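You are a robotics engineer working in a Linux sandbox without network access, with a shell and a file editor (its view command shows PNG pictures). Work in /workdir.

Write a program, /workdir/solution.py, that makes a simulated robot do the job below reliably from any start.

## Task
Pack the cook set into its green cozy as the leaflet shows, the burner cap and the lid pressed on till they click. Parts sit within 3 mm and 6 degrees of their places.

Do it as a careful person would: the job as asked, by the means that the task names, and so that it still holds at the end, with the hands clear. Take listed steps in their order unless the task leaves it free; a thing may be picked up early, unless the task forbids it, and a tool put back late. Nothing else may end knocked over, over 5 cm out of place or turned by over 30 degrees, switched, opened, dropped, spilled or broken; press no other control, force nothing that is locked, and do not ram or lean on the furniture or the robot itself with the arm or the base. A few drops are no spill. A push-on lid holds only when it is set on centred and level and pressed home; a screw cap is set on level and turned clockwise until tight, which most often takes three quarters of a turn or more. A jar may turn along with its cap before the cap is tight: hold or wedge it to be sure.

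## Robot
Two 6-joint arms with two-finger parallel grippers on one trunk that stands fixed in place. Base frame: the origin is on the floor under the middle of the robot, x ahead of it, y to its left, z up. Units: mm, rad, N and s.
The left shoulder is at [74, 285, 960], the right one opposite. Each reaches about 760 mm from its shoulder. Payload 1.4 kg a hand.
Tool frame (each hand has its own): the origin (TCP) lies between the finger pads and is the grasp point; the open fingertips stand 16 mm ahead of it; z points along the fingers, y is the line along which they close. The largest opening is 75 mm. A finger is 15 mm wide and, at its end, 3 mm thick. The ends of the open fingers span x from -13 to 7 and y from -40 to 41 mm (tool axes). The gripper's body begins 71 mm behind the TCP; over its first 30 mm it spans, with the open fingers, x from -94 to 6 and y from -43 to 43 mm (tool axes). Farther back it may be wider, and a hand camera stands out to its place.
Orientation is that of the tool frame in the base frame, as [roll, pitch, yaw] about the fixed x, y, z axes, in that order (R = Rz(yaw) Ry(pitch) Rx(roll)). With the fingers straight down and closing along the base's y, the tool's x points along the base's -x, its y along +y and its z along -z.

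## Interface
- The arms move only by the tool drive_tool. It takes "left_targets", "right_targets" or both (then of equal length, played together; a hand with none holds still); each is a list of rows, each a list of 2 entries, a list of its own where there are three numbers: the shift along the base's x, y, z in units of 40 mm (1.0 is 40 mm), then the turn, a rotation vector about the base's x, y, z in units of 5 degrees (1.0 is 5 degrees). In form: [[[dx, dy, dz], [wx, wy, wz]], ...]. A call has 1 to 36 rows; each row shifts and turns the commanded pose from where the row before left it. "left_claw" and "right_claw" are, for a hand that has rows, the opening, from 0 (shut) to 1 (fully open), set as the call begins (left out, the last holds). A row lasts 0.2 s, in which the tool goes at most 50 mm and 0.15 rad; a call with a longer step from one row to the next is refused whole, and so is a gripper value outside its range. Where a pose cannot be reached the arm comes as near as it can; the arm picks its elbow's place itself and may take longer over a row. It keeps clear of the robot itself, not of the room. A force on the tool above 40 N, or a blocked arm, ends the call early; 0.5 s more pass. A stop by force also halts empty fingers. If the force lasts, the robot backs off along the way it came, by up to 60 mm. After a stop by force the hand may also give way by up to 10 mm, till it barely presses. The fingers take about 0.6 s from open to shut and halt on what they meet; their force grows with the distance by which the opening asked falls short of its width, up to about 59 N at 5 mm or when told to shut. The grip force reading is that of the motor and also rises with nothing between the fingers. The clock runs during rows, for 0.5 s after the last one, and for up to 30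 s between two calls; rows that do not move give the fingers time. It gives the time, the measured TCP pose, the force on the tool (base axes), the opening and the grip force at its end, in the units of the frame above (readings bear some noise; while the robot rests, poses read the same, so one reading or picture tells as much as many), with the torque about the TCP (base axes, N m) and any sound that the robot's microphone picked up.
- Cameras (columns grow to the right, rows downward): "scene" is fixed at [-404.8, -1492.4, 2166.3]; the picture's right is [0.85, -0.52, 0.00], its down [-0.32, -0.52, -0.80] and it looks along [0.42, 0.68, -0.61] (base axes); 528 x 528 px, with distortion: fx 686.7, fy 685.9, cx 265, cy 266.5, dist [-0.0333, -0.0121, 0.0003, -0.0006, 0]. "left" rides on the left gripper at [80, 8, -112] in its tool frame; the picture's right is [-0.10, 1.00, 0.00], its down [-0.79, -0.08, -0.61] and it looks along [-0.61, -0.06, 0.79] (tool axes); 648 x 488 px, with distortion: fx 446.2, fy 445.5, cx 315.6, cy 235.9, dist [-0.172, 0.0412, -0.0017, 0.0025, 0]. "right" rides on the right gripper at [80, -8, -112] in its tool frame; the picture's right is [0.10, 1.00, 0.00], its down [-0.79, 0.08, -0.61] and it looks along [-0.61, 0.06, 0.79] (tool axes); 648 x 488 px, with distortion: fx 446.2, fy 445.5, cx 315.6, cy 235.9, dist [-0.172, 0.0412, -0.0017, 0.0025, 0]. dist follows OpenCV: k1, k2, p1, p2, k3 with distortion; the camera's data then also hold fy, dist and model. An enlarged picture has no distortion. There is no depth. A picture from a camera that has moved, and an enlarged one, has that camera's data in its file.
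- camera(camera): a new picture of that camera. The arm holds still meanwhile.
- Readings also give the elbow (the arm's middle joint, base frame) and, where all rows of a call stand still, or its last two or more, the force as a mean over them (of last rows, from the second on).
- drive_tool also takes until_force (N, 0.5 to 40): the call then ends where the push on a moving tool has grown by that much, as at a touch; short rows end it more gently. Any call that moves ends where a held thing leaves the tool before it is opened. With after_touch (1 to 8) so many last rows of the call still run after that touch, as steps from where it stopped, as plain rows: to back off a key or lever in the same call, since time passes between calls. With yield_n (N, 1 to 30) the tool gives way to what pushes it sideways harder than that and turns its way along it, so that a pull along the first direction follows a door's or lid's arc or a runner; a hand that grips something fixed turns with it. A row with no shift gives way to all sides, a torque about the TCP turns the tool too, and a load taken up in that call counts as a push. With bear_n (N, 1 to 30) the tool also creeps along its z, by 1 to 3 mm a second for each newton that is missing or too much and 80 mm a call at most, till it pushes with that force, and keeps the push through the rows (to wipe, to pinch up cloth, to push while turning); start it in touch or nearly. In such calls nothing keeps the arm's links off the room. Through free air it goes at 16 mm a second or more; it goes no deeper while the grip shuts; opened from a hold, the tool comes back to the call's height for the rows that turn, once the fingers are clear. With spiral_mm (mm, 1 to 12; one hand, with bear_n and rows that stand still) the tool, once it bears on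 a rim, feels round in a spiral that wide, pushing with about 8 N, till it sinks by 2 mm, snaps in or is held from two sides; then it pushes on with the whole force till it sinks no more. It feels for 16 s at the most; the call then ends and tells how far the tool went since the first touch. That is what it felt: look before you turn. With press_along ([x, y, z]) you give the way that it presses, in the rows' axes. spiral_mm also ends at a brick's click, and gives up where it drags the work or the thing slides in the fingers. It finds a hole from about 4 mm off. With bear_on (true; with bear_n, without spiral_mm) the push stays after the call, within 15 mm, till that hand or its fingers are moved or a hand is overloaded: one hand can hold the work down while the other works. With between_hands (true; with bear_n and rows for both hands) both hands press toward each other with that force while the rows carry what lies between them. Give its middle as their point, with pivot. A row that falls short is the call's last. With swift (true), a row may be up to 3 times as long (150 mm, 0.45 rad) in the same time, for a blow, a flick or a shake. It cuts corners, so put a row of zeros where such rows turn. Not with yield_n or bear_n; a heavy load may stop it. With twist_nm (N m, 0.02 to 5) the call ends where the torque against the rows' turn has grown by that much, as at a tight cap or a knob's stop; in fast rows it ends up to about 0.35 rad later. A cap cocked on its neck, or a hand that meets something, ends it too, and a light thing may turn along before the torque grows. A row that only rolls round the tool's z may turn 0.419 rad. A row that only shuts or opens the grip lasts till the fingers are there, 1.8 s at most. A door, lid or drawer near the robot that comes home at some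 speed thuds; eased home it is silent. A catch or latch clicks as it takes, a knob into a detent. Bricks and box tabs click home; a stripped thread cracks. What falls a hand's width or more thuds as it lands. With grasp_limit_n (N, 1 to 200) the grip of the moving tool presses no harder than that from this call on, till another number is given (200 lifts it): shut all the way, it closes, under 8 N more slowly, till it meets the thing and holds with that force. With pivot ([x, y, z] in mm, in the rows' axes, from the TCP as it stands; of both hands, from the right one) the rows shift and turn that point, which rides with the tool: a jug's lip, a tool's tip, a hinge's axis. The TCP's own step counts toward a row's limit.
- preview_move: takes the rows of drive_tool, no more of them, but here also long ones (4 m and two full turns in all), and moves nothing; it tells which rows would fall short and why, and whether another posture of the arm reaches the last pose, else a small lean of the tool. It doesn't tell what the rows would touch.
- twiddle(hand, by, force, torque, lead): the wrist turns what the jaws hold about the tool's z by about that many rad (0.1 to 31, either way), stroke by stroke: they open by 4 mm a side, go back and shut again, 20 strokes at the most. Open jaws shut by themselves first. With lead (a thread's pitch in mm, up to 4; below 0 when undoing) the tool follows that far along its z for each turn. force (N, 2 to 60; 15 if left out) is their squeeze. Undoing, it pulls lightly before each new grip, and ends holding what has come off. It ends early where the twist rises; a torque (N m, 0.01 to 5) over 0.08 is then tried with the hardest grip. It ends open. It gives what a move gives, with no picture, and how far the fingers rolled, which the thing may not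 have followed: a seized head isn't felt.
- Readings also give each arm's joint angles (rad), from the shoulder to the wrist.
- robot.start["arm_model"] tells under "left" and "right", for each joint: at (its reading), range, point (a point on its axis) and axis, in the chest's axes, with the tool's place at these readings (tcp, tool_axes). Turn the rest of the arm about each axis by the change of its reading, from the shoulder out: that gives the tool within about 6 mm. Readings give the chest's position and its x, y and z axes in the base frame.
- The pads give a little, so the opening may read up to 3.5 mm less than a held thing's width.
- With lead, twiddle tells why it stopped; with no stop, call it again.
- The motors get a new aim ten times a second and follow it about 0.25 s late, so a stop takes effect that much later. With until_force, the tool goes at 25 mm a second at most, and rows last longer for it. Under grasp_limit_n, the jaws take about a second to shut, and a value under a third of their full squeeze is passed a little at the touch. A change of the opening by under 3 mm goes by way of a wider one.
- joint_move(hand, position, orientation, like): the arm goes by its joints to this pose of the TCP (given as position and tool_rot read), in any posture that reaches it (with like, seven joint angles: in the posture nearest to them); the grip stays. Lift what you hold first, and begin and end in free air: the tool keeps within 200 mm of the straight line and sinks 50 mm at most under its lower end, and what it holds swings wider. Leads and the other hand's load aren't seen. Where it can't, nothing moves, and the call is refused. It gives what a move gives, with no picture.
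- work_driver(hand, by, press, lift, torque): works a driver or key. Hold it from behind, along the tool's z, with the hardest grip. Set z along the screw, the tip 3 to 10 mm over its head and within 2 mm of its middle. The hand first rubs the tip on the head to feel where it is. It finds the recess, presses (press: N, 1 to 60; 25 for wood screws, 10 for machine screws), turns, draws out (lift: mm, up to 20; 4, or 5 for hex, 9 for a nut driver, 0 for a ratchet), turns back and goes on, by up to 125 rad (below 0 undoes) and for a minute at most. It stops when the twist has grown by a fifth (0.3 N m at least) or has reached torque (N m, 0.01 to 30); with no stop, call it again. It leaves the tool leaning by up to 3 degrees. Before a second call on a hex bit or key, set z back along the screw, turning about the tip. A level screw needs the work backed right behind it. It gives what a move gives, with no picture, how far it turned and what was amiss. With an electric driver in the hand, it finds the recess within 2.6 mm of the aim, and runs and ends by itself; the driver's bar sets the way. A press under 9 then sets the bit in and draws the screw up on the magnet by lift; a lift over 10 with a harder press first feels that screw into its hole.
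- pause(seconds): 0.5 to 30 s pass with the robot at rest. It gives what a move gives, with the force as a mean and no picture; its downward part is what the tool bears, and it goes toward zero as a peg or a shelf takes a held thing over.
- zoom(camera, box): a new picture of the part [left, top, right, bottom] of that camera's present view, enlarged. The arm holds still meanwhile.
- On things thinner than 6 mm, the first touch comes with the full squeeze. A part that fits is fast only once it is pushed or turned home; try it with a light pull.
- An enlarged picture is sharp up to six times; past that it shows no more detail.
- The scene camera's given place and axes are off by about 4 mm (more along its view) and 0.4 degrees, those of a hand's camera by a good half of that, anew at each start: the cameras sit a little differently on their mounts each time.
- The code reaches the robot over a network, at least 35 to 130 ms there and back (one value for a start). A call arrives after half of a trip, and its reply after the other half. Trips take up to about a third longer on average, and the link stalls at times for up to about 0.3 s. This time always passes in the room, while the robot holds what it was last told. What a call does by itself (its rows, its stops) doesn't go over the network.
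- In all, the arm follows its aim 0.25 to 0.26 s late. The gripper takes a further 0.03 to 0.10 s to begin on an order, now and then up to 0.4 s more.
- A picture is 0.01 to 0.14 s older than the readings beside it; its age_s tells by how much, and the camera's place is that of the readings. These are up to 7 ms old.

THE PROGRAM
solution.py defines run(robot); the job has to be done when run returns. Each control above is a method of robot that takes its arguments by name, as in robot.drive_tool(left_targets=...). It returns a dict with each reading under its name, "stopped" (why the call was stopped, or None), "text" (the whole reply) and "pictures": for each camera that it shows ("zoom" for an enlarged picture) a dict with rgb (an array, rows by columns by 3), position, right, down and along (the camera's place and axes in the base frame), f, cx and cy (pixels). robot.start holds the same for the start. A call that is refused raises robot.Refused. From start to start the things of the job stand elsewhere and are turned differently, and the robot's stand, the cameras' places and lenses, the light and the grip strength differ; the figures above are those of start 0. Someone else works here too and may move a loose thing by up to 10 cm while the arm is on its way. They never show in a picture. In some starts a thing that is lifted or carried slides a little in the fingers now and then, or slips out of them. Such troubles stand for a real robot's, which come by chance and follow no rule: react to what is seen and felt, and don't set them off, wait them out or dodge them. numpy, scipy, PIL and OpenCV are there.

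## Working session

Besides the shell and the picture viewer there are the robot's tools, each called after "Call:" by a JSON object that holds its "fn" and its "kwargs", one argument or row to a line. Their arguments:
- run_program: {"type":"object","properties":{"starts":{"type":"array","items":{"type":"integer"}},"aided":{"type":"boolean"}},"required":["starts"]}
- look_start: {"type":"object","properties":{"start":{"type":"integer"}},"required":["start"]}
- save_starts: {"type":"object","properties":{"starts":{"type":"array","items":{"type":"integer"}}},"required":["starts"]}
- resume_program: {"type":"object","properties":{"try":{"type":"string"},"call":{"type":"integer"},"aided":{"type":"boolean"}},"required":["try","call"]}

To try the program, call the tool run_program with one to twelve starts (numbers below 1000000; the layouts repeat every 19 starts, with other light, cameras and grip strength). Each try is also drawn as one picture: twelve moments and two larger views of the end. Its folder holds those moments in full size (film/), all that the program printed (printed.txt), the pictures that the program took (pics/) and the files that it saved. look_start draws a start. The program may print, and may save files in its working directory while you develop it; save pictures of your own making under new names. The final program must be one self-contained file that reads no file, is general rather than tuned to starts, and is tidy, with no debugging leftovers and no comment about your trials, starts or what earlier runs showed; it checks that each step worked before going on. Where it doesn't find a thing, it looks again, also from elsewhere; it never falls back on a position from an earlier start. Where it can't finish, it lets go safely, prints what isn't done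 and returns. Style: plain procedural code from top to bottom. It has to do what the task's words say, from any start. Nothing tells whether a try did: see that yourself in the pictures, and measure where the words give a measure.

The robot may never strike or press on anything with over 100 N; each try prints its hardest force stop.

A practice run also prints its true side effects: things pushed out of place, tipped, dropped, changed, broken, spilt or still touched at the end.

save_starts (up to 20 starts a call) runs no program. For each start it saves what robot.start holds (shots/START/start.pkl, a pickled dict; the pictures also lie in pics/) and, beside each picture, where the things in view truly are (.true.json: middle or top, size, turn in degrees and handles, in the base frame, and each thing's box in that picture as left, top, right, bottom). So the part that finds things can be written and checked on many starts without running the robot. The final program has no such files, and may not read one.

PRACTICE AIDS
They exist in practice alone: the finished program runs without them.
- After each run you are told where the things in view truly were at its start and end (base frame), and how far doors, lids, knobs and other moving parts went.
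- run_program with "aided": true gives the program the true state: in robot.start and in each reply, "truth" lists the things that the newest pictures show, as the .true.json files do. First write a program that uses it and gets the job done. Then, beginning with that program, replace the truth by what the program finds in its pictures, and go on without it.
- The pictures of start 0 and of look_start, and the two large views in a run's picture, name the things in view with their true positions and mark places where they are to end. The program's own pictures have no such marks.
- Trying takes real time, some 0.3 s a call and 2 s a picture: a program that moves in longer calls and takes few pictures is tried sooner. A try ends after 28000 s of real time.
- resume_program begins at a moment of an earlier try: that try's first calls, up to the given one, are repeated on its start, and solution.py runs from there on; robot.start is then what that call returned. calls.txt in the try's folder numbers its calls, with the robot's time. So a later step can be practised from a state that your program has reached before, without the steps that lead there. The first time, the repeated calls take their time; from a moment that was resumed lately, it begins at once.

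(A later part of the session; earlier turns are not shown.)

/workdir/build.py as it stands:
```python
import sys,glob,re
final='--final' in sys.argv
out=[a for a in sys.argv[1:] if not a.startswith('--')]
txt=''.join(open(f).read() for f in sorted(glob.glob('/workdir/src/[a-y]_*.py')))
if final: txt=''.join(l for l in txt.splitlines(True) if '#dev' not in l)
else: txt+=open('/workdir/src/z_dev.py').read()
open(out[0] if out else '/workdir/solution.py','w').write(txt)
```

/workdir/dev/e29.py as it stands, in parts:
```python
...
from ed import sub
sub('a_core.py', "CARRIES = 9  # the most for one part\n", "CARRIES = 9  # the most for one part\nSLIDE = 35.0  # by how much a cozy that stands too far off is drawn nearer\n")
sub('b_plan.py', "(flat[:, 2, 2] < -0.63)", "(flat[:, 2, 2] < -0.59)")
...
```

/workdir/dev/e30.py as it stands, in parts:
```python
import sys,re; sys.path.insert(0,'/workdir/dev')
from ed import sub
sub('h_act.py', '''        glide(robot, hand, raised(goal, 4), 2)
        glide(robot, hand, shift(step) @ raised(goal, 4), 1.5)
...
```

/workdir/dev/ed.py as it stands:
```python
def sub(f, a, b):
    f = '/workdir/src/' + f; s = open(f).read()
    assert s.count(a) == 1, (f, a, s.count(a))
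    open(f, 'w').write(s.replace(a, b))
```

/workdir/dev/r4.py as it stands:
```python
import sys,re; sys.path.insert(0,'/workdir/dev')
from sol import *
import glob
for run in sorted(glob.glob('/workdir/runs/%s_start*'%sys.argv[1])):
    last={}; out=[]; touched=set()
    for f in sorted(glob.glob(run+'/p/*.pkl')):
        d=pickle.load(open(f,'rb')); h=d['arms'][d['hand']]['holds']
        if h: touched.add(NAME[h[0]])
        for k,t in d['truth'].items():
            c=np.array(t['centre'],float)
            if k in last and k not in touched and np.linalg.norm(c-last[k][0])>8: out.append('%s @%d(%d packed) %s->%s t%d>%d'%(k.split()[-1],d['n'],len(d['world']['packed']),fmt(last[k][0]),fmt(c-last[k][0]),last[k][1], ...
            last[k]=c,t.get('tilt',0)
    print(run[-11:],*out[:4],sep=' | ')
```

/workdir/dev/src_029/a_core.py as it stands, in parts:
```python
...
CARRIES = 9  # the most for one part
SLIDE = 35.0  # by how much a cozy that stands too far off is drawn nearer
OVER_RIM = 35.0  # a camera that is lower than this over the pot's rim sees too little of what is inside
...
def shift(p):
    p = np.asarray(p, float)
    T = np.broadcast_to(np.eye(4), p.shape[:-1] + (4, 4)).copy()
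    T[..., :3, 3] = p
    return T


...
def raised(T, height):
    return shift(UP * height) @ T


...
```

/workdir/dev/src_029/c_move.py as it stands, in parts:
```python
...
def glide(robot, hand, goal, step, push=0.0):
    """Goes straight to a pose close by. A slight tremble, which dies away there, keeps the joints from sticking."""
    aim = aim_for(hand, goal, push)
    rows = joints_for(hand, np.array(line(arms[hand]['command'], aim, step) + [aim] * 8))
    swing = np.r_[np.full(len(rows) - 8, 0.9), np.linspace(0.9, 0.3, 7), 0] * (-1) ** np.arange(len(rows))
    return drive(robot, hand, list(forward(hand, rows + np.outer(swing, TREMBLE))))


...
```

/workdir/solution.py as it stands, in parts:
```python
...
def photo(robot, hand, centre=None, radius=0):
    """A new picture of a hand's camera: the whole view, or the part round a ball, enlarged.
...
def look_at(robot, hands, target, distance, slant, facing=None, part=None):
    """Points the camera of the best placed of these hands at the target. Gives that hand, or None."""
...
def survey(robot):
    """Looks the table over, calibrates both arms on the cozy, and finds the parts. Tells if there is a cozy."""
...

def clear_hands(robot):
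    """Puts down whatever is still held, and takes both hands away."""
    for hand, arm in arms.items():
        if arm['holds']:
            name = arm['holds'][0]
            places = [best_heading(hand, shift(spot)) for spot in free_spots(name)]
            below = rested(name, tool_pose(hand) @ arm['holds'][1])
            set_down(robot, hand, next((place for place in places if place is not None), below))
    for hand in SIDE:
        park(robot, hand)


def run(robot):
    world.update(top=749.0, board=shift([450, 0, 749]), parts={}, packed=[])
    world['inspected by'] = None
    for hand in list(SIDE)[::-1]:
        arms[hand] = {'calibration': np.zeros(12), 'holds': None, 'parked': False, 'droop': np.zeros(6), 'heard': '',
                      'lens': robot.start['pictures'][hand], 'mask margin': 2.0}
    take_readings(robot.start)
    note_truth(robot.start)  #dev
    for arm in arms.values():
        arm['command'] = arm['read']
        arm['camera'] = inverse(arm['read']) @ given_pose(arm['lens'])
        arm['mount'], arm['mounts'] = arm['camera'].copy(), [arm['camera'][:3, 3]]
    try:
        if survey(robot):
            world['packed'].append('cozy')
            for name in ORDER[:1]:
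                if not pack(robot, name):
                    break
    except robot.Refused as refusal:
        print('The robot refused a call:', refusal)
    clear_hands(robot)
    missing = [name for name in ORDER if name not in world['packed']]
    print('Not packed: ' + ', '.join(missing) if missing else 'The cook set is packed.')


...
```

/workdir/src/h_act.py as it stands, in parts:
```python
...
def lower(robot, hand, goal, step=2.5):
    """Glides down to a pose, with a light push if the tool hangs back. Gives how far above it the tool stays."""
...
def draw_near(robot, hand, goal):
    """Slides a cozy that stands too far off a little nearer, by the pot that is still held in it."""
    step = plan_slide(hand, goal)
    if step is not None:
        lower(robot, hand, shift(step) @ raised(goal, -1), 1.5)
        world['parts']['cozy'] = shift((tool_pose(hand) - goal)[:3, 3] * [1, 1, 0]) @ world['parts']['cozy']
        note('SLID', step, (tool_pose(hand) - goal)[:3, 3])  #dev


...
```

Call:
{"fn": "run_program", "kwargs": {
  "starts": [75,113,94,56,64,83],
  "aided": true
}}

```text
start 75: the program ran to its end; ended at 233 s after 114 calls; force stops 0; side effects: none; picture: runs/030_start75/film.png
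truly, at the start (base frame, mm): wide camp pot middle [404.0, 336.0, 782.0], turned -133.0 degrees; orange caddy middle [645.0, -206.0, 775.0], turned 21.0 degrees; brass spirit burner middle [587.0, 276.0, 768.0], turned 178.0 degrees; small fuel flask middle [500.0, -241.0, 774.0], turned 2.0 degrees; blue fuel measure middle [389.0, 12.0, 770.0], turned 24.0 degrees; yellow match case middle [342.0, -183.0, 751.0], turned 84.0 degrees; black burner cap middle [441.0, -267.0, 752.0], turned -98.0 degrees; wide camp pot lid middle [687.0, 463.0, 759.0], turned -164.0 degrees; cook set board middle [529.0, 130.0, 744.0], turned -90.0 degrees; green pot cozy middle [554.0, 130.0, 767.0], turned -90.0 degrees; teal pack towel middle [565.0, -612.0, 761.0]
truly, at the end (base frame, mm): wide camp pot middle [531.0, 115.0, 787.0], turned -112.0 degrees; orange caddy middle [645.0, -206.0, 775.0], turned 21.0 degrees; brass spirit burner middle [587.0, 276.0, 768.0], turned 178.0 degrees; small fuel flask middle [500.0, -241.0, 774.0], turned 2.0 degrees; blue fuel measure middle [389.0, 12.0, 770.0], turned 24.0 degrees; yellow match case middle [342.0, -183.0, 751.0], turned 84.0 degrees; black burner cap middle [441.0, -267.0, 752.0], turned -98.0 degrees; wide camp pot lid middle [687.0, 463.0, 759.0], turned -164.0 degrees; cook set board middle [529.0, 130.0, 744.0], turned -90.0 degrees; green pot cozy middle [532.0, 115.0, 767.0], turned -92.0 degrees; teal pack towel middle [565.0, -612.0, 761.0]
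Not packed: caddy, burner, cap, match case, measure, flask, lid

start 113: the program ran to its end; ended at 241 s after 118 calls; force stops 0; side effects: none; picture: runs/030_start113/film.png
truly, at the start (base frame, mm): wide camp pot middle [404.0, 336.0, 782.0], turned -133.0 degrees; orange caddy middle [645.0, -206.0, 775.0], turned 21.0 degrees; brass spirit burner middle [587.0, 276.0, 768.0], turned 178.0 degrees; small fuel flask middle [500.0, -241.0, 774.0], turned 2.0 degrees; blue fuel measure middle [389.0, 12.0, 770.0], turned 24.0 degrees; yellow match case middle [342.0, -183.0, 751.0], turned 84.0 degrees; black burner cap middle [441.0, -267.0, 752.0], turned -98.0 degrees; wide camp pot lid middle [687.0, 463.0, 759.0], turned -164.0 degrees; cook set board middle [529.0, 130.0, 744.0], turned -90.0 degrees; green pot cozy middle [554.0, 130.0, 767.0], turned -90.0 degrees
truly, at the end (base frame, mm): wide camp pot middle [526.0, 114.0, 787.0], turned -115.0 degrees; orange caddy middle [645.0, -206.0, 775.0], turned 21.0 degrees; brass spirit burner middle [587.0, 276.0, 768.0], turned 178.0 degrees; small fuel flask middle [500.0, -241.0, 774.0], turned 2.0 degrees; blue fuel measure middle [389.0, 12.0, 770.0], turned 24.0 degrees; yellow match case middle [342.0, -183.0, 751.0], turned 84.0 degrees; black burner cap middle [441.0, -267.0, 752.0], turned -98.0 degrees; wide camp pot lid middle [687.0, 463.0, 759.0], turned -164.0 degrees; green pot cozy middle [527.0, 115.0, 767.0], turned -90.0 degrees; cook set board middle [529.0, 130.0, 744.0], turned -90.0 degrees; teal pack towel middle [565.0, -612.0, 761.0]
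Not packed: caddy, burner, cap, match case, measure, flask, lid

start 94: the program ran to its end; ended at 234 s after 114 calls; force stops 0; side effects: none; picture: runs/030_start94/film.png
truly, at the start (base frame, mm): wide camp pot middle [404.0, 336.0, 782.0], turned -133.0 degrees; orange caddy middle [645.0, -206.0, 775.0], turned 21.0 degrees; brass spirit burner middle [587.0, 276.0, 768.0], turned 178.0 degrees; small fuel flask middle [500.0, -241.0, 774.0], turned 2.0 degrees; blue fuel measure middle [389.0, 12.0, 770.0], turned 24.0 degrees; yellow match case middle [342.0, -183.0, 751.0], turned 84.0 degrees; black burner cap middle [441.0, -267.0, 752.0], turned -98.0 degrees; wide camp pot lid middle [687.0, 462.0, 759.0], turned -164.0 degrees; cook set board middle [529.0, 130.0, 744.0], turned -90.0 degrees; green pot cozy middle [554.0, 130.0, 767.0], turned -90.0 degrees
truly, at the end (base frame, mm): wide camp pot middle [528.0, 113.0, 787.0], turned -119.0 degrees; orange caddy middle [645.0, -206.0, 775.0], turned 21.0 degrees; brass spirit burner middle [587.0, 276.0, 768.0], turned 178.0 degrees; small fuel flask middle [500.0, -241.0, 774.0], turned 2.0 degrees; blue fuel measure middle [389.0, 12.0, 770.0], turned 24.0 degrees; yellow match case middle [342.0, -183.0, 751.0], turned 84.0 degrees; black burner cap middle [441.0, -267.0, 752.0], turned -98.0 degrees; wide camp pot lid middle [687.0, 462.0, 759.0], turned -164.0 degrees; cook set board middle [529.0, 130.0, 744.0], turned -90.0 degrees; green pot cozy middle [529.0, 113.0, 767.0], turned -90.0 degrees; teal pack towel middle [565.0, -612.0, 761.0]
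Not packed: caddy, burner, cap, match case, measure, flask, lid

start 56: the program ran to its end; ended at 244 s after 114 calls; force stops 0; side effects: none; picture: runs/030_start56/film.png
truly, at the start (base frame, mm): wide camp pot middle [404.0, 336.0, 782.0], turned -133.0 degrees; orange caddy middle [645.0, -206.0, 775.0], turned 21.0 degrees; brass spirit burner middle [587.0, 276.0, 768.0], turned 178.0 degrees; small fuel flask middle [500.0, -241.0, 774.0], turned 2.0 degrees; blue fuel measure middle [389.0, 12.0, 770.0], turned 24.0 degrees; yellow match case middle [342.0, -183.0, 751.0], turned 84.0 degrees; black burner cap middle [441.0, -267.0, 752.0], turned -98.0 degrees; wide camp pot lid middle [687.0, 462.0, 759.0], turned -164.0 degrees; cook set board middle [529.0, 130.0, 744.0], turned -90.0 degrees; green pot cozy middle [554.0, 130.0, 767.0], turned -90.0 degrees
truly, at the end (base frame, mm): wide camp pot middle [527.0, 114.0, 787.0], turned -115.0 degrees; orange caddy middle [645.0, -206.0, 775.0], turned 21.0 degrees; brass spirit burner middle [587.0, 276.0, 768.0], turned 178.0 degrees; small fuel flask middle [500.0, -241.0, 774.0], turned 2.0 degrees; blue fuel measure middle [389.0, 12.0, 770.0], turned 24.0 degrees; yellow match case middle [342.0, -183.0, 751.0], turned 84.0 degrees; black burner cap middle [441.0, -267.0, 752.0], turned -98.0 degrees; wide camp pot lid middle [687.0, 462.0, 759.0], turned -164.0 degrees; green pot cozy middle [527.0, 114.0, 767.0], turned -90.0 degrees; cook set board middle [529.0, 130.0, 744.0], turned -90.0 degrees; teal pack towel middle [565.0, -612.0, 761.0]
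Not packed: caddy, burner, cap, match case, measure, flask, lid

start 64: the program ran to its end; ended at 258 s after 121 calls; force stops 0; side effects: none; picture: runs/030_start64/film.png
truly, at the start (base frame, mm): wide camp pot middle [474.0, 255.0, 782.0], turned -90.0 degrees; orange caddy middle [484.0, -100.0, 775.0], turned -90.0 degrees; brass spirit burner middle [458.0, -287.0, 768.0], turned 135.0 degrees; small fuel flask middle [629.0, -207.0, 774.0], turned -73.0 degrees; blue fuel measure middle [345.0, 29.0, 753.0], turned 88.0 degrees; yellow match case middle [559.0, -203.0, 774.0], turned -13.0 degrees; black burner cap middle [565.0, -303.0, 755.0], turned 96.0 degrees; wide camp pot lid middle [659.0, 430.0, 759.0], turned -120.0 degrees; cook set board middle [529.0, 80.0, 744.0], turned -90.0 degrees; green pot cozy middle [554.0, 80.0, 767.0], turned -90.0 degrees; teal pack towel middle [565.0, -662.0, 761.0]
truly, at the end (base frame, mm): wide camp pot middle [522.0, 70.0, 787.0], turned -139.0 degrees; orange caddy middle [484.0, -100.0, 775.0], turned -90.0 degrees; brass spirit burner middle [458.0, -287.0, 768.0], turned 135.0 degrees; small fuel flask middle [629.0, -207.0, 774.0], turned -73.0 degrees; blue fuel measure middle [345.0, 29.0, 753.0], turned 88.0 degrees; yellow match case middle [559.0, -203.0, 774.0], turned -13.0 degrees; black burner cap middle [565.0, -303.0, 755.0], turned 96.0 degrees; wide camp pot lid middle [659.0, 430.0, 759.0], turned -120.0 degrees; green pot cozy middle [523.0, 71.0, 767.0], turned -91.0 degrees; cook set board middle [529.0, 80.0, 744.0], turned -90.0 degrees
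Not packed: caddy, burner, cap, match case, measure, flask, lid

start 83: the program ran to its end; ended at 263 s after 124 calls; force stops 0; side effects: none; picture: runs/030_start83/film.png
truly, at the start (base frame, mm): wide camp pot middle [474.0, 255.0, 782.0], turned -90.0 degrees; orange caddy middle [484.0, -100.0, 775.0], turned -90.0 degrees; brass spirit burner middle [458.0, -287.0, 768.0], turned 135.0 degrees; small fuel flask middle [629.0, -207.0, 774.0], turned -73.0 degrees; blue fuel measure middle [345.0, 29.0, 753.0], turned 88.0 degrees; yellow match case middle [559.0, -203.0, 774.0], turned -13.0 degrees; black burner cap middle [565.0, -302.0, 755.0], turned 96.0 degrees; wide camp pot lid middle [659.0, 430.0, 759.0], turned -120.0 degrees; cook set board middle [529.0, 80.0, 744.0], turned -90.0 degrees; green pot cozy middle [554.0, 80.0, 767.0], turned -90.0 degrees
truly, at the end (base frame, mm): wide camp pot middle [523.0, 70.0, 787.0], turned -139.0 degrees; orange caddy middle [549.0, -84.0, 775.0], turned -87.0 degrees; brass spirit burner middle [458.0, -287.0, 768.0], turned 135.0 degrees; small fuel flask middle [629.0, -207.0, 774.0], turned -73.0 degrees; blue fuel measure middle [345.0, 29.0, 753.0], turned 88.0 degrees; yellow match case middle [559.0, -203.0, 774.0], turned -13.0 degrees; black burner cap middle [565.0, -303.0, 755.0], turned 97.0 degrees; wide camp pot lid middle [659.0, 430.0, 759.0], turned -120.0 degrees; green pot cozy middle [524.0, 71.0, 767.0], turned -93.0 degrees; cook set board middle [529.0, 80.0, 744.0], turned -90.0 degrees
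Not packed: caddy, burner, cap, match case, measure, flask, lid
```

```bash
cd /workdir; for s in 75 113 83; do grep -B4 -A4 "SLID" runs/030_start$s/log.txt | cut -c1-150; echo; done; grep -A12 "PLAN pot" runs/029_start39/log.txt | head -24 | cut -c1-140; grep -A8 "PLAN pot" runs/029_start42/log.txt | head -12 | cut -c1-140;  grep -A6 "PLAN cap" runs/029_start44/log.txt | head -8 | cut -c1-140; awk '$1>=125 && $1<=200' runs/029_start64/log.txt | cut -c1-130; for r in 39 42 44 64 83; do :; done; OMP_NUM_THREADS=1 python3 dev/r4.py 029 | cut -c1-150
```

```text
  207   entered True TRUE pot-cozy [0.0 0.0]
  211     lag [1.0 -0.6 1.9]
  211   slide 7.35 [22.8 22.8 22.8 22.8 22.8 22.8 22.8] [2.8 2.4 2.2 2.4 2.6 1.8 1.9]
  218     lag [4.5 0.6 2.4]
  218 SLID [-30.3 -17.5 0.0] [-25.9 -16.9 1.5]
  228    packed 35 0.86 2701.18 [2.0 0.2 0.6]
  228 inspect left 35 TRUE pot-cozy [-1.0 0.0] est [0.0 0.0]
  228 seated? pot 36 0.85 miss [-0.8 0.1 0.9] 0.45 yaw 20.3 TRUE pot-cozy [-1.0 0.0] est [0.0 0.0]

  214   entered True TRUE pot-cozy [0.0 1.0]
  218     lag [-0.0 -1.0 1.3]
  218   slide 7.00 [24.1 24.1 24.1 24.1 24.1 24.1 24.1] [2.8 2.3 2.1 2.3 2.1 1.4 1.5]
  226     lag [0.7 0.5 1.4]
  226 SLID [-30.3 -17.5 0.0] [-29.6 -17.0 0.4]
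  236    packed 37 0.85 2679.07 [0.2 -0.1 0.5]
  236 inspect left 37 TRUE pot-cozy [-1.0 -1.0] est [0.0 0.0]
  236 seated? pot 38 0.85 miss [-0.6 0.1 0.4] 0.47 yaw 19.9 TRUE pot-cozy [-1.0 -1.0] est [0.0 0.0]

  229   slide 6.76 [24.4 24.4 24.4 24.4 24.4 24.4 19.5] [1.9 0.8 0.8 0.7 0.7 0.7 2.7]
  236     lag [4.3 -0.1 3.0]
  240     lag [4.4 1.0 2.7]
  244     lag [3.6 1.2 1.8]
  248 SLID [-33.8 -9.1 0.0] [-31.0 -9.1 2.5]
  258    packed 38 0.79 2716.70 [1.4 1.4 -0.1]
  258 inspect left 38 TRUE pot-cozy [-1.0 -1.0] est [0.0 0.0]
  258 seated? pot 39 0.79 miss [-0.9 0.6 1.0] 0.47 yaw -49.7 TRUE pot-cozy [-1.0 -1.0] est [0.0 0.0]

  178 PLAN pot left True g0 lean 20 cost 0.4 (pick 0.2 put 0.2)
  183    packed 27 0.84 2113.24 [1.0 1.2 -0.1]
  183 inspect left 27 TRUE pot-cozy [-80.0 175.0]
  186   approach 28 0.26 15.11 0.20 moved [-6.9 -0.5 1.7] [-1.0 -0.0 -0.0]
  193 confirm pot left 29 0.73 [5.5 -4.4 -1.3] tilt 0.6/0 
  197 confirm pot left 30 0.81 [5.4 -1.9 -1.3] tilt 0.3/0 
  197 PLAN pot left True g1 lean 20 cost 0.3 (pick 0.1 put 0.2)
  203   approach 32 0.79 15.30 0.79 moved [0.0 -1.5 0.6] [0.2 0.0 -0.0]
  207   settle [-0.4 -1.0 1.0] droop [1.9 -2.6 0.9 0.1 -0.1 0.2]
  207   approach 33 0.76 15.33 0.75 moved [0.3 0.9 -0.1] [0.1 0.1 0.0]
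  210     lag [-0.3 1.1 -0.7]
  212   grip width 2.20 off [-1.1 -0.2 -0.6]
  213   held 34 0.75 0.75 moved [0.4 -0.6 -1.4] [-0.7 0.1 0.3]
  213   heading 0.00 0.24
  218   past [45.0 77.9 10.0] -25.65
  222    packed 36 0.81 981.39 [-0.4 -0.6 0.2]
  228   settle [2.8 -2.0 4.1] droop [0.2 -6.2 -0.7 -5.5 2.3 -2.0]
  228   held 37 0.75 0.75 moved [0.3 -0.1 -0.2] [0.2 0.1 -0.1]
  228   steer 37 0.00 h 45.18 miss [-4.0 3.0 -4.8] 1.28 TRUE pot-cozy [-4.0 3.0]
  162 PLAN pot left True g1 lean 15 cost 0.4 (pick 0.1 put 0.3)
  170    packed 25 0.83 2133.16 [0.1 -0.4 0.3]
  170 inspect left 25 TRUE pot-cozy [-121.0 212.0]
  174   approach 26 0.25 17.67 0.16 moved [10.1 0.8 4.1] [1.4 -1.5 -0.0]
  180 confirm pot left 27 0.80 [2.7 -5.7 -2.3] tilt 0.5/0 
  185 confirm pot left 28 0.79 [3.0 -5.4 -2.4] tilt 0.4/0 
  185 PLAN pot left True g0 lean 20 cost 0.3 (pick 0.1 put 0.2)
  190   approach 30 0.79 16.31 0.78 moved [-0.5 0.5 -0.2] [0.4 0.4 -0.0]
  194   settle [-0.2 0.8 -0.3] droop [-1.5 1.6 -1.5 1.3 -0.4 -2.3]
  194   approach 31 0.75 15.80 0.72 moved [0.2 -0.9 0.3] [0.1 -0.1 -0.0]
  198     lag [-0.8 -0.4 -1.8]
  200   grip width 3.00 off [-1.0 0.1 -1.4]
  372 PLAN cap right True g1 lean 25 cost 3.5 (pick 1.5 put 2.0)
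  376   approach 67 0.24 7.20 0.08 moved [19.6 2.5 -6.1] [-2.2 1.4 0.1]
  381 confirm cap right 68 0.91 [3.7 10.7 -2.9] tilt 0.5/0 
  385 confirm cap right 69 0.90 [3.5 10.5 -2.5] tilt 0.6/0 
  385 PLAN cap right True g1 lean 25 cost 3.8 (pick 1.8 put 2.0)
  389   approach 71 0.87 7.22 0.87 moved [0.6 -0.7 -0.1] [-0.1 0.0 0.0]
  393   settle [-1.3 0.5 -1.1] droop [-0.5 -1.8 6.0 -2.0 -3.1 0.7]
  393   approach 72 0.84 7.29 0.84 moved [0.8 0.3 0.7] [-0.1 -0.6 0.0]
  126 confirm match case right 19 0.59 [-96.0 -79.8 -30.8] tilt 98.1/0 
  132 confirm match case right 20 0.18 [-92.3 -92.6 -21.1] tilt 89.8/0 
  136 confirm match case right 21 0.63 [-5.9 -5.2 -2.4] tilt 0.6/0 
  144 confirm measure right 22 0.70 [-5.7 0.4 -0.5] tilt 89.9/90 
  156 confirm flask right 23 0.59 [-5.4 -9.7 -1.5] tilt 0.3/0 
  161 confirm flask right 24 0.00 no truth 
  164 confirm flask right 25 0.00 no truth 
  168 confirm flask right 26 0.00 no truth 
  192 confirm flask right 31 0.65 [-5.4 -4.9 -2.0] tilt 0.3/0 
29_start113 | cozy @36(2 packed) [554.0 130.0 767.0]->[-29.0 -17.0 0.0] t0>0
029_start39 | pot @28(1 packed) [324.0 205.0 782.0]->[86.0 25.0 0.0] t0>0
029_start40 | burner @13(0 packed) [364.0 42.0 768.0]->[27.0 -25.0 0.0] t0>0
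029_start42 | pot @26(1 packed) [333.0 342.0 782.0]->[50.0 20.0 0.0] t0>0
029_start44 | cap @67(4 packed) [569.0 -394.0 747.0]->[60.0 19.0 0.0] t0>0
029_start46
029_start48 | pot @16(0 packed) [431.0 398.0 782.0]->[34.0 -74.0 0.0] t0>0
029_start50
029_start64 | flask @24(0 packed) [629.0 -207.0 774.0]->[-26.0 81.0 0.0] t0>0 | cozy @46(2 packed) [554.0 80.0 767.0]->[-34.0 -11.0 0.0] t0>0
029_start75 | cozy @35(2 packed) [554.0 130.0 767.0]->[-29.0 -17.0 0.0] t0>0
029_start83 | cap @23(0 packed) [565.0 -302.0 755.0]->[-51.0 -43.0 -8.0] t24>0 | cozy @38(2 packed) [554.0 80.0 767.0]->[-33.0 -9.0 0.0] t0>0
029_start94 | cozy @35(2 packed) [554.0 130.0 767.0]->[-28.0 -17.0 0.0] t0>0 | cap @71(4 packed) [441.0 -267.0 752.0]->[16.0 -47.0 -5.0] t14>0
```

```bash
cd /workdir; export OMP_NUM_THREADS=1; python3 dev/r4.py 030 | cut -c1-190; grep "confirm\|PLAN\|moved?" runs/030_start83/log.txt | cut -c1-120;  grep "confirm\|PLAN\|moved?" runs/029_start83/log.txt | head -14| cut -c1-120
```

```text
30_start113 | cozy @37(2 packed) [554.0 130.0 767.0]->[-27.0 -15.0 0.0] t0>0
030_start56 | cozy @34(2 packed) [554.0 130.0 767.0]->[-27.0 -16.0 0.0] t0>0
030_start64 | cozy @37(2 packed) [554.0 80.0 767.0]->[-31.0 -9.0 0.0] t0>0
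030_start75 | cozy @35(2 packed) [554.0 130.0 767.0]->[-22.0 -15.0 0.0] t0>0
030_start83 | caddy @21(0 packed) [484.0 -100.0 775.0]->[65.0 16.0 0.0] t0>0 | cozy @38(2 packed) [554.0 80.0 767.0]->[-30.0 -9.0 0.0] t0>0
030_start94 | cozy @35(2 packed) [554.0 130.0 767.0]->[-25.0 -17.0 0.0] t0>0
   82 confirm pot left 15 0.75 [-1.0 -4.9 -1.6] tilt 0.5/0 
   89 confirm lid left 16 0.58 [2.0 -5.8 -1.8] tilt 5.9/6 
  104 confirm caddy right 17 0.83 [-5.2 -4.5 -1.5] tilt 0.2/0 yaw -90.4/-90 
  116 confirm burner right 18 0.78 [-7.6 -8.4 -1.0] tilt 0.2/0 
  125 confirm match case right 19 0.65 [-6.9 -6.6 -2.4] tilt 0.4/0 
  133 confirm measure right 20 0.74 [-5.5 -0.5 -0.7] tilt 90.0/90 
  143 confirm flask right 21 0.56 [-6.8 -10.5 -1.7] tilt 0.4/0 
  147 confirm flask right 22 0.58 [-7.0 -8.8 -2.0] tilt 0.4/0 
  156 confirm cap right 23 0.78 [-8.2 -10.4 -2.0] tilt 23.2/24 
  164 confirm pot left 24 0.75 [-1.1 -5.0 -1.5] tilt 0.5/0 
  164 PLAN pot left True g1 lean 25 cost 0.5 (pick 0.2 put 0.3)
   81 confirm pot left 15 0.74 [-1.3 -5.4 -1.5] tilt 0.5/0 
   88 confirm lid left 16 0.60 [2.2 -6.0 -1.8] tilt 5.8/6 
  102 confirm caddy right 17 0.83 [-5.7 -4.8 -1.6] tilt 0.2/0 yaw -90.3/-90 
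  115 confirm burner right 18 0.80 [-7.9 -8.3 -0.9] tilt 0.2/0 
  126 confirm match case right 19 0.64 [-6.8 -7.0 -2.3] tilt 0.4/0 
  134 confirm measure right 20 0.74 [-5.1 -1.4 -0.9] tilt 90.1/90 
  144 confirm flask right 21 0.59 [-6.3 -10.1 -1.4] tilt 0.3/0 
  149 confirm flask right 22 0.57 [-7.2 -7.5 -1.1] tilt 0.4/0 
  160 confirm cap right 23 0.76 [-9.6 -9.3 -1.7] tilt 0.5/0 
  166 confirm cap right 24 0.72 [-9.6 -10.5 -1.7] tilt 0.8/0 
  175 confirm pot left 25 0.74 [-1.3 -5.4 -1.3] tilt 0.4/0 
  175 PLAN pot left True g1 lean 25 cost 0.5 (pick 0.2 put 0.3)
  278 confirm caddy right 40 0.84 [-5.5 -4.7 -1.7] tilt 0.2/0 yaw -90.4/-90 
  278 PLAN caddy left True g0 lean 35 cost 0.6 (pick 0.6 put 0.0)
```

```bash
cd /workdir; cat > dev/e31.py <<'E'
import sys,re; sys.path.insert(0,'/workdir/dev')
from ed import sub
sub('h_act.py', '''        lower(robot, hand, shift(step) @ raised(goal, -1), 1.5)
''', '''        glide(robot, hand, shift(step) @ goal, 1.5)
        lower(robot, hand, shift(step) @ raised(goal, -1))
''')
sub('a_core.py', 'SLIDE = 35.0', 'SLIDE = 37.0')
E
python3 dev/e31.py; python3 build.py; ls *.png dev/*.png 2>/dev/null | head -30; ls runs | head -20
```

```text
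dev/m.png
m.png
m1.png
m2.png
m3.png
m_scene0.png
m_scene1.png
002_start2
004_start13
005_start2
006_start12
006_start4
006_start6
007_start1
008_start2
008_start4
009_start2
009_start4
009_start6
010_start0
010_start11
010_start14
010_start16
010_start17
010_start18
010_start2
010_start5
```

```bash
cd /workdir; for r in 002_start2 004_start13 005_start2; do echo $r; ls runs/$r runs/$r/pics | head -30 | tr '\n' ' '; echo; done; python3 - <<'E'
import glob,cv2,numpy as np
fs=sorted(glob.glob('/workdir/runs/002_start2/pics/*.png'))+sorted(glob.glob('/workdir/runs/004_start13/pics/*.png'))
print(len(fs))
ims=[cv2.putText(cv2.resize(cv2.imread(f),(300,225)),f.split('/')[-1][:9],(3,18),0,.6,(255,0,255),2) for f in fs[:30]]
ims+=[ims[0]*0]*(-len(ims)%6)
cv2.imwrite('/workdir/m.png',np.vstack([np.hstack(ims[i:i+6]) for i in range(0,len(ims),6)]))
E
```

```text
002_start2
runs/002_start2: calls.txt film.png printed.txt solution.py 
004_start13
runs/004_start13: calls.txt film.png printed.txt solution.py 
005_start2
runs/005_start2: calls.txt film.png log.pkl printed.txt solution.py 
0ls: cannot access 'runs/002_start2/pics': No such file or directory
ls: cannot access 'runs/004_start13/pics': No such file or directory
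ls: cannot access 'runs/005_start2/pics': No such file or directory
Traceback (most recent call last):
  File "<stdin>", line 5, in <module>
IndexError: list index out of range
```

View /workdir/m.png

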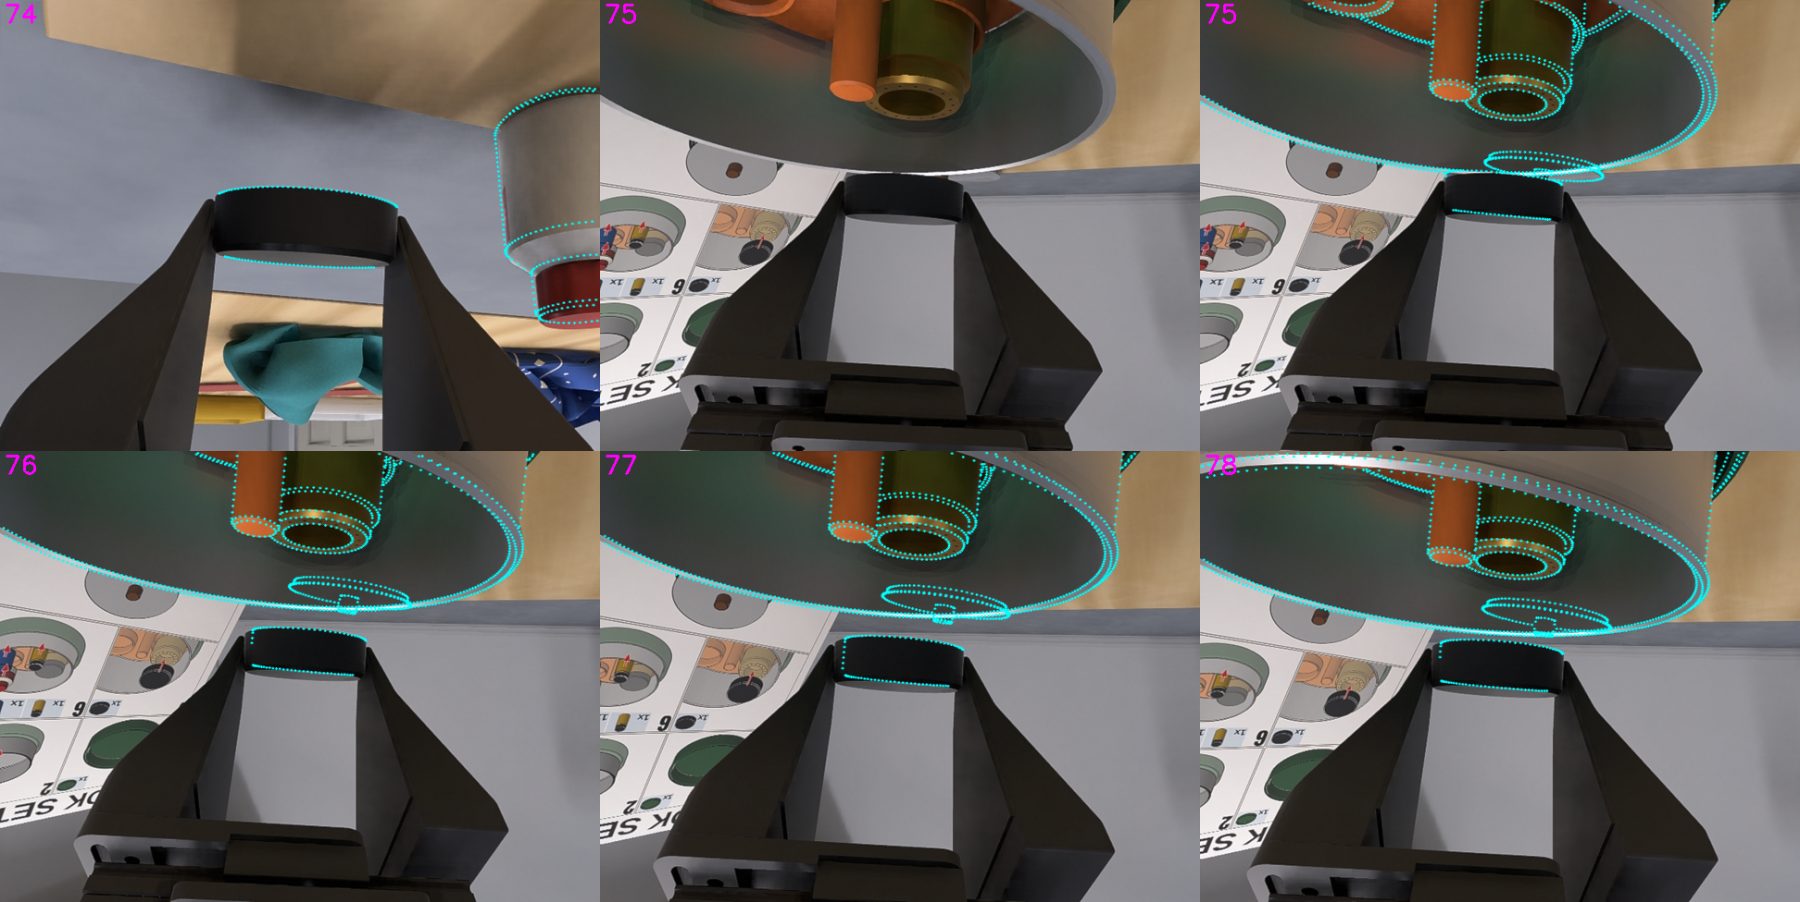

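```bash
cd /workdir; python3 build.py; python3 - <<'E'
s=open('/workdir/solution.py').read()
a=s.index('    try:\n        if survey(robot):'); b=s.index('    clear_hands(robot)\n    missing')
s=s[:a]+'''    hand = look_at(robot, ['left'], (668, 114, 873), 400, 65)
    photo(robot, hand)
    for y in (214, 114, 14):
        for x, z in ((695, 925), (640, 815)):
            photo(robot, hand, np.array([x, y, z], float), 75)
'''+s[b:]
open('/workdir/solution.py','w').write(s)
E
```

```text
(no output)
```

Call:
{"fn": "run_program", "kwargs": {
  "starts": [1],
  "aided": true
}}

```text
start 1: the program ran to its end; ended at 11 s after 12 calls; force stops 0; side effects: none; picture: runs/031_start1/film.png
truly, at the start (base frame, mm): wide camp pot middle [324.0, 205.0, 782.0], turned -90.0 degrees; orange caddy middle [311.0, -141.0, 775.0], turned 10.0 degrees; brass spirit burner middle [413.0, -340.0, 768.0], turned 124.0 degrees; small fuel flask middle [292.0, -15.0, 774.0], turned -131.0 degrees; blue fuel measure middle [677.0, -198.0, 761.0], turned -171.0 degrees; yellow match case middle [244.0, -268.0, 774.0], turned -14.0 degrees; black burner cap middle [414.0, -263.0, 756.0], turned 169.0 degrees; wide camp pot lid middle [405.0, 394.0, 761.0], turned 27.0 degrees; green pot cozy middle [404.0, 30.0, 767.0], turned -90.0 degrees; cook set board middle [379.0, 30.0, 744.0], turned -90.0 degrees; cook set leaflet middle [668.0, 114.0, 873.0], turned -85.0 degrees
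truly, at the end (base frame, mm): wide camp pot middle [324.0, 205.0, 782.0], turned -90.0 degrees; orange caddy middle [311.0, -141.0, 775.0], turned 10.0 degrees; brass spirit burner middle [413.0, -340.0, 768.0], turned 124.0 degrees; small fuel flask middle [292.0, -15.0, 774.0], turned -131.0 degrees; blue fuel measure middle [677.0, -198.0, 761.0], turned -171.0 degrees; yellow match case middle [244.0, -268.0, 774.0], turned -14.0 degrees; black burner cap middle [414.0, -263.0, 756.0], turned 169.0 degrees; wide camp pot lid middle [405.0, 394.0, 761.0], turned 27.0 degrees; green pot cozy middle [404.0, 30.0, 767.0], turned -90.0 degrees; cook set board middle [379.0, 30.0, 744.0], turned -90.0 degrees
Not packed: pot, caddy, burner, cap, match case, measure, flask, lid
```

```bash
cd /workdir; python3 build.py; python3 - <<'E'
import glob,cv2,numpy as np
fs=sorted(f for f in glob.glob('/workdir/runs/031_start1/pics/*.png') if '000_' not in f)
print(fs)
ims=[cv2.imread(f)[::-1,::-1] for f in fs[-7:]]
ims=[cv2.resize(i,(640,480)) for i in ims]
cv2.imwrite('/workdir/m.png',np.vstack([np.hstack([ims[1],ims[3],ims[5]]),np.hstack([ims[2],ims[4],ims[6]])]))
E
```

```text
['/workdir/runs/031_start1/pics/005_left.png', '/workdir/runs/031_start1/pics/006_zoom.png', '/workdir/runs/031_start1/pics/007_zoom.png', '/workdir/runs/031_start1/pics/008_zoom.png', '/workdir/runs/031_start1/pics/009_zoom.png', '/workdir/runs/031_start1/pics/010_zoom.png', '/workdir/runs/031_start1/pics/011_zoom.png']
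```

View /workdir/m.png

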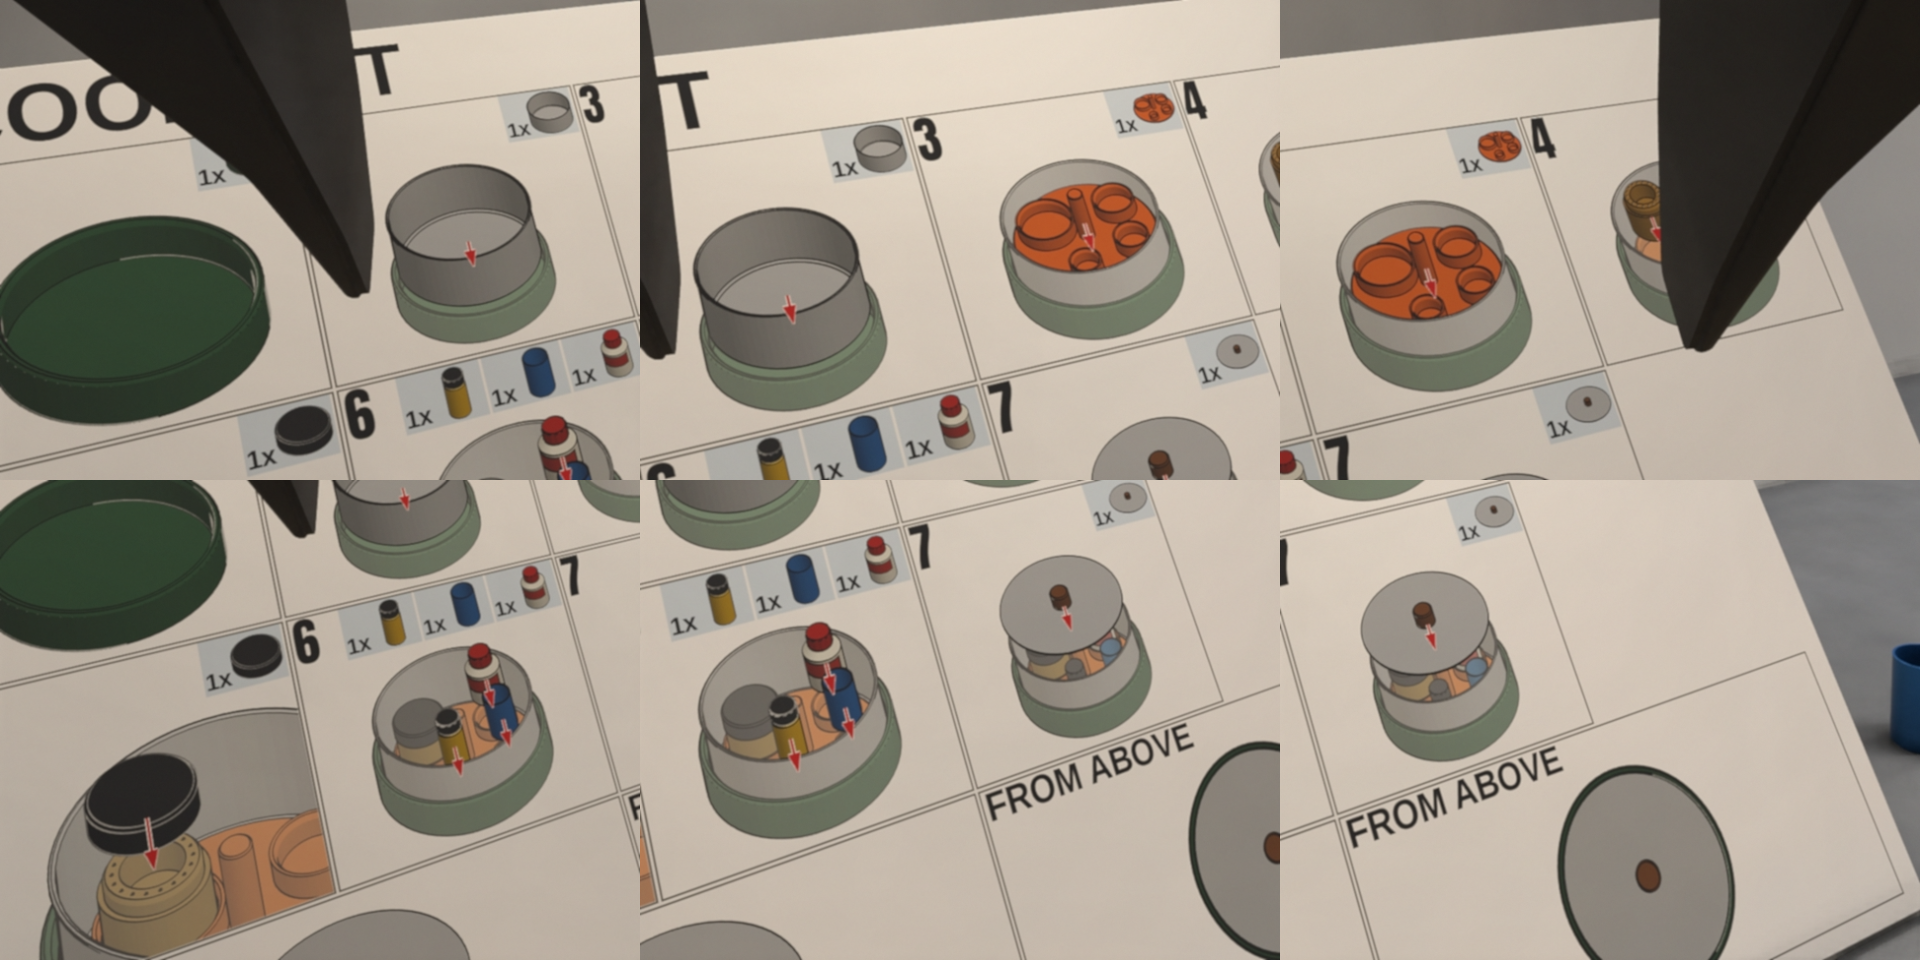

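```bash
cd /workdir; python3 build.py --final; cat build.py; grep -n "note\|DEV\|info\|truth\|#dev\|open(\|pickle\|start [0-9]\|trial" solution.py; python3 -m pyflakes solution.py 2>&1 | head; python3 - <<'E'
import ast,re
s=open('/workdir/solution.py').read(); t=ast.parse(s)
names=[n.name for n in t.body if isinstance(n,ast.FunctionDef)]+[x.id for n in t.body if isinstance(n,ast.Assign) for tt in n.targets for x in ast.walk(tt) if isinstance(x,ast.Name)]
print('unused:',[n for n in names if len(re.findall(r'\b%s\b'%n,s))<2])
# unused locals / params
for f in ast.walk(t):
    if isinstance(f,ast.FunctionDef):
        st={n.id for n in ast.walk(f) if isinstance(n,ast.Name) and isinstance(n.ctx,ast.Store)}|{a.arg for a in f.args.args}
        ld={n.id for n in ast.walk(f) if isinstance(n,ast.Name) and isinstance(n.ctx,ast.Load)}
        if st-ld-{'_'}: print(f.name,st-ld-{'_'})
import builtins
allst={n.id for n in ast.walk(t) if isinstance(n,ast.Name) and isinstance(n.ctx,ast.Store)}|{a.arg for f in ast.walk(t) if isinstance(f,(ast.FunctionDef,ast.Lambda)) for a in f.args.args+([f.args.kwarg] if f.args.kwarg else [])}|{f.name for f in ast.walk(t) if isinstance(f,ast.FunctionDef)}
print('undefined',{n.id for n in ast.walk(t) if isinstance(n,ast.Name)}-allst-set(dir(builtins)))
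print(len(s.split('\n')),'lines; longest',max(map(len,s.split('\n'))), sum(len(l)>130 for l in s.split('\n')))
E
grep -n -B3 -A3 "^            }" solution.py
```

```text
import sys,glob,re
final='--final' in sys.argv
out=[a for a in sys.argv[1:] if not a.startswith('--')]
txt=''.join(open(f).read() for f in sorted(glob.glob('/workdir/src/[a-y]_*.py')))
if final: txt=''.join(l for l in txt.splitlines(True) if '#dev' not in l)
else: txt+=open('/workdir/src/z_dev.py').read()
open(out[0] if out else '/workdir/solution.py','w').write(txt)
python3.13: No module named pyflakes
unused: []
undefined {'refusal', 'Rotation', 'cv2', 'least_squares', 'np'}
1813 lines; longest 138 5
410-    spot = min(spots[:6], key=lambda spot: np.linalg.norm((spot - PARKING[hand][:3, 3] - [150, 0, 0])[:2]))
411-    return {'hand': hand, 'opening': FULL_OPENING, 'grasp': inverse(start) @ tools.reshape(-1, 4, 4)[costs[hand].argmin()],
412-            'place': rested(name, shift(spot - centre) @ start), 'seat': False,
413:            }
414-
415-
416-def plan_carry(name, tried):
--
460-    k_pick, k_put = (pick[h, g, lean].argmin(), costs[best][h, g, lean].argmin()) if turns_freely else (k, k)
461-    return {'hand': list(SIDE)[h], 'opening': GRIPS[name][g][0] + play, 'grasp': table[g, lean, k_pick],
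462-            'place': places[best] @ about('z', np.radians(10 * (k_put - k_pick))), 'seat': best == 0,
463:            }
464-
465-
466-def burner_reach(cozy):
```

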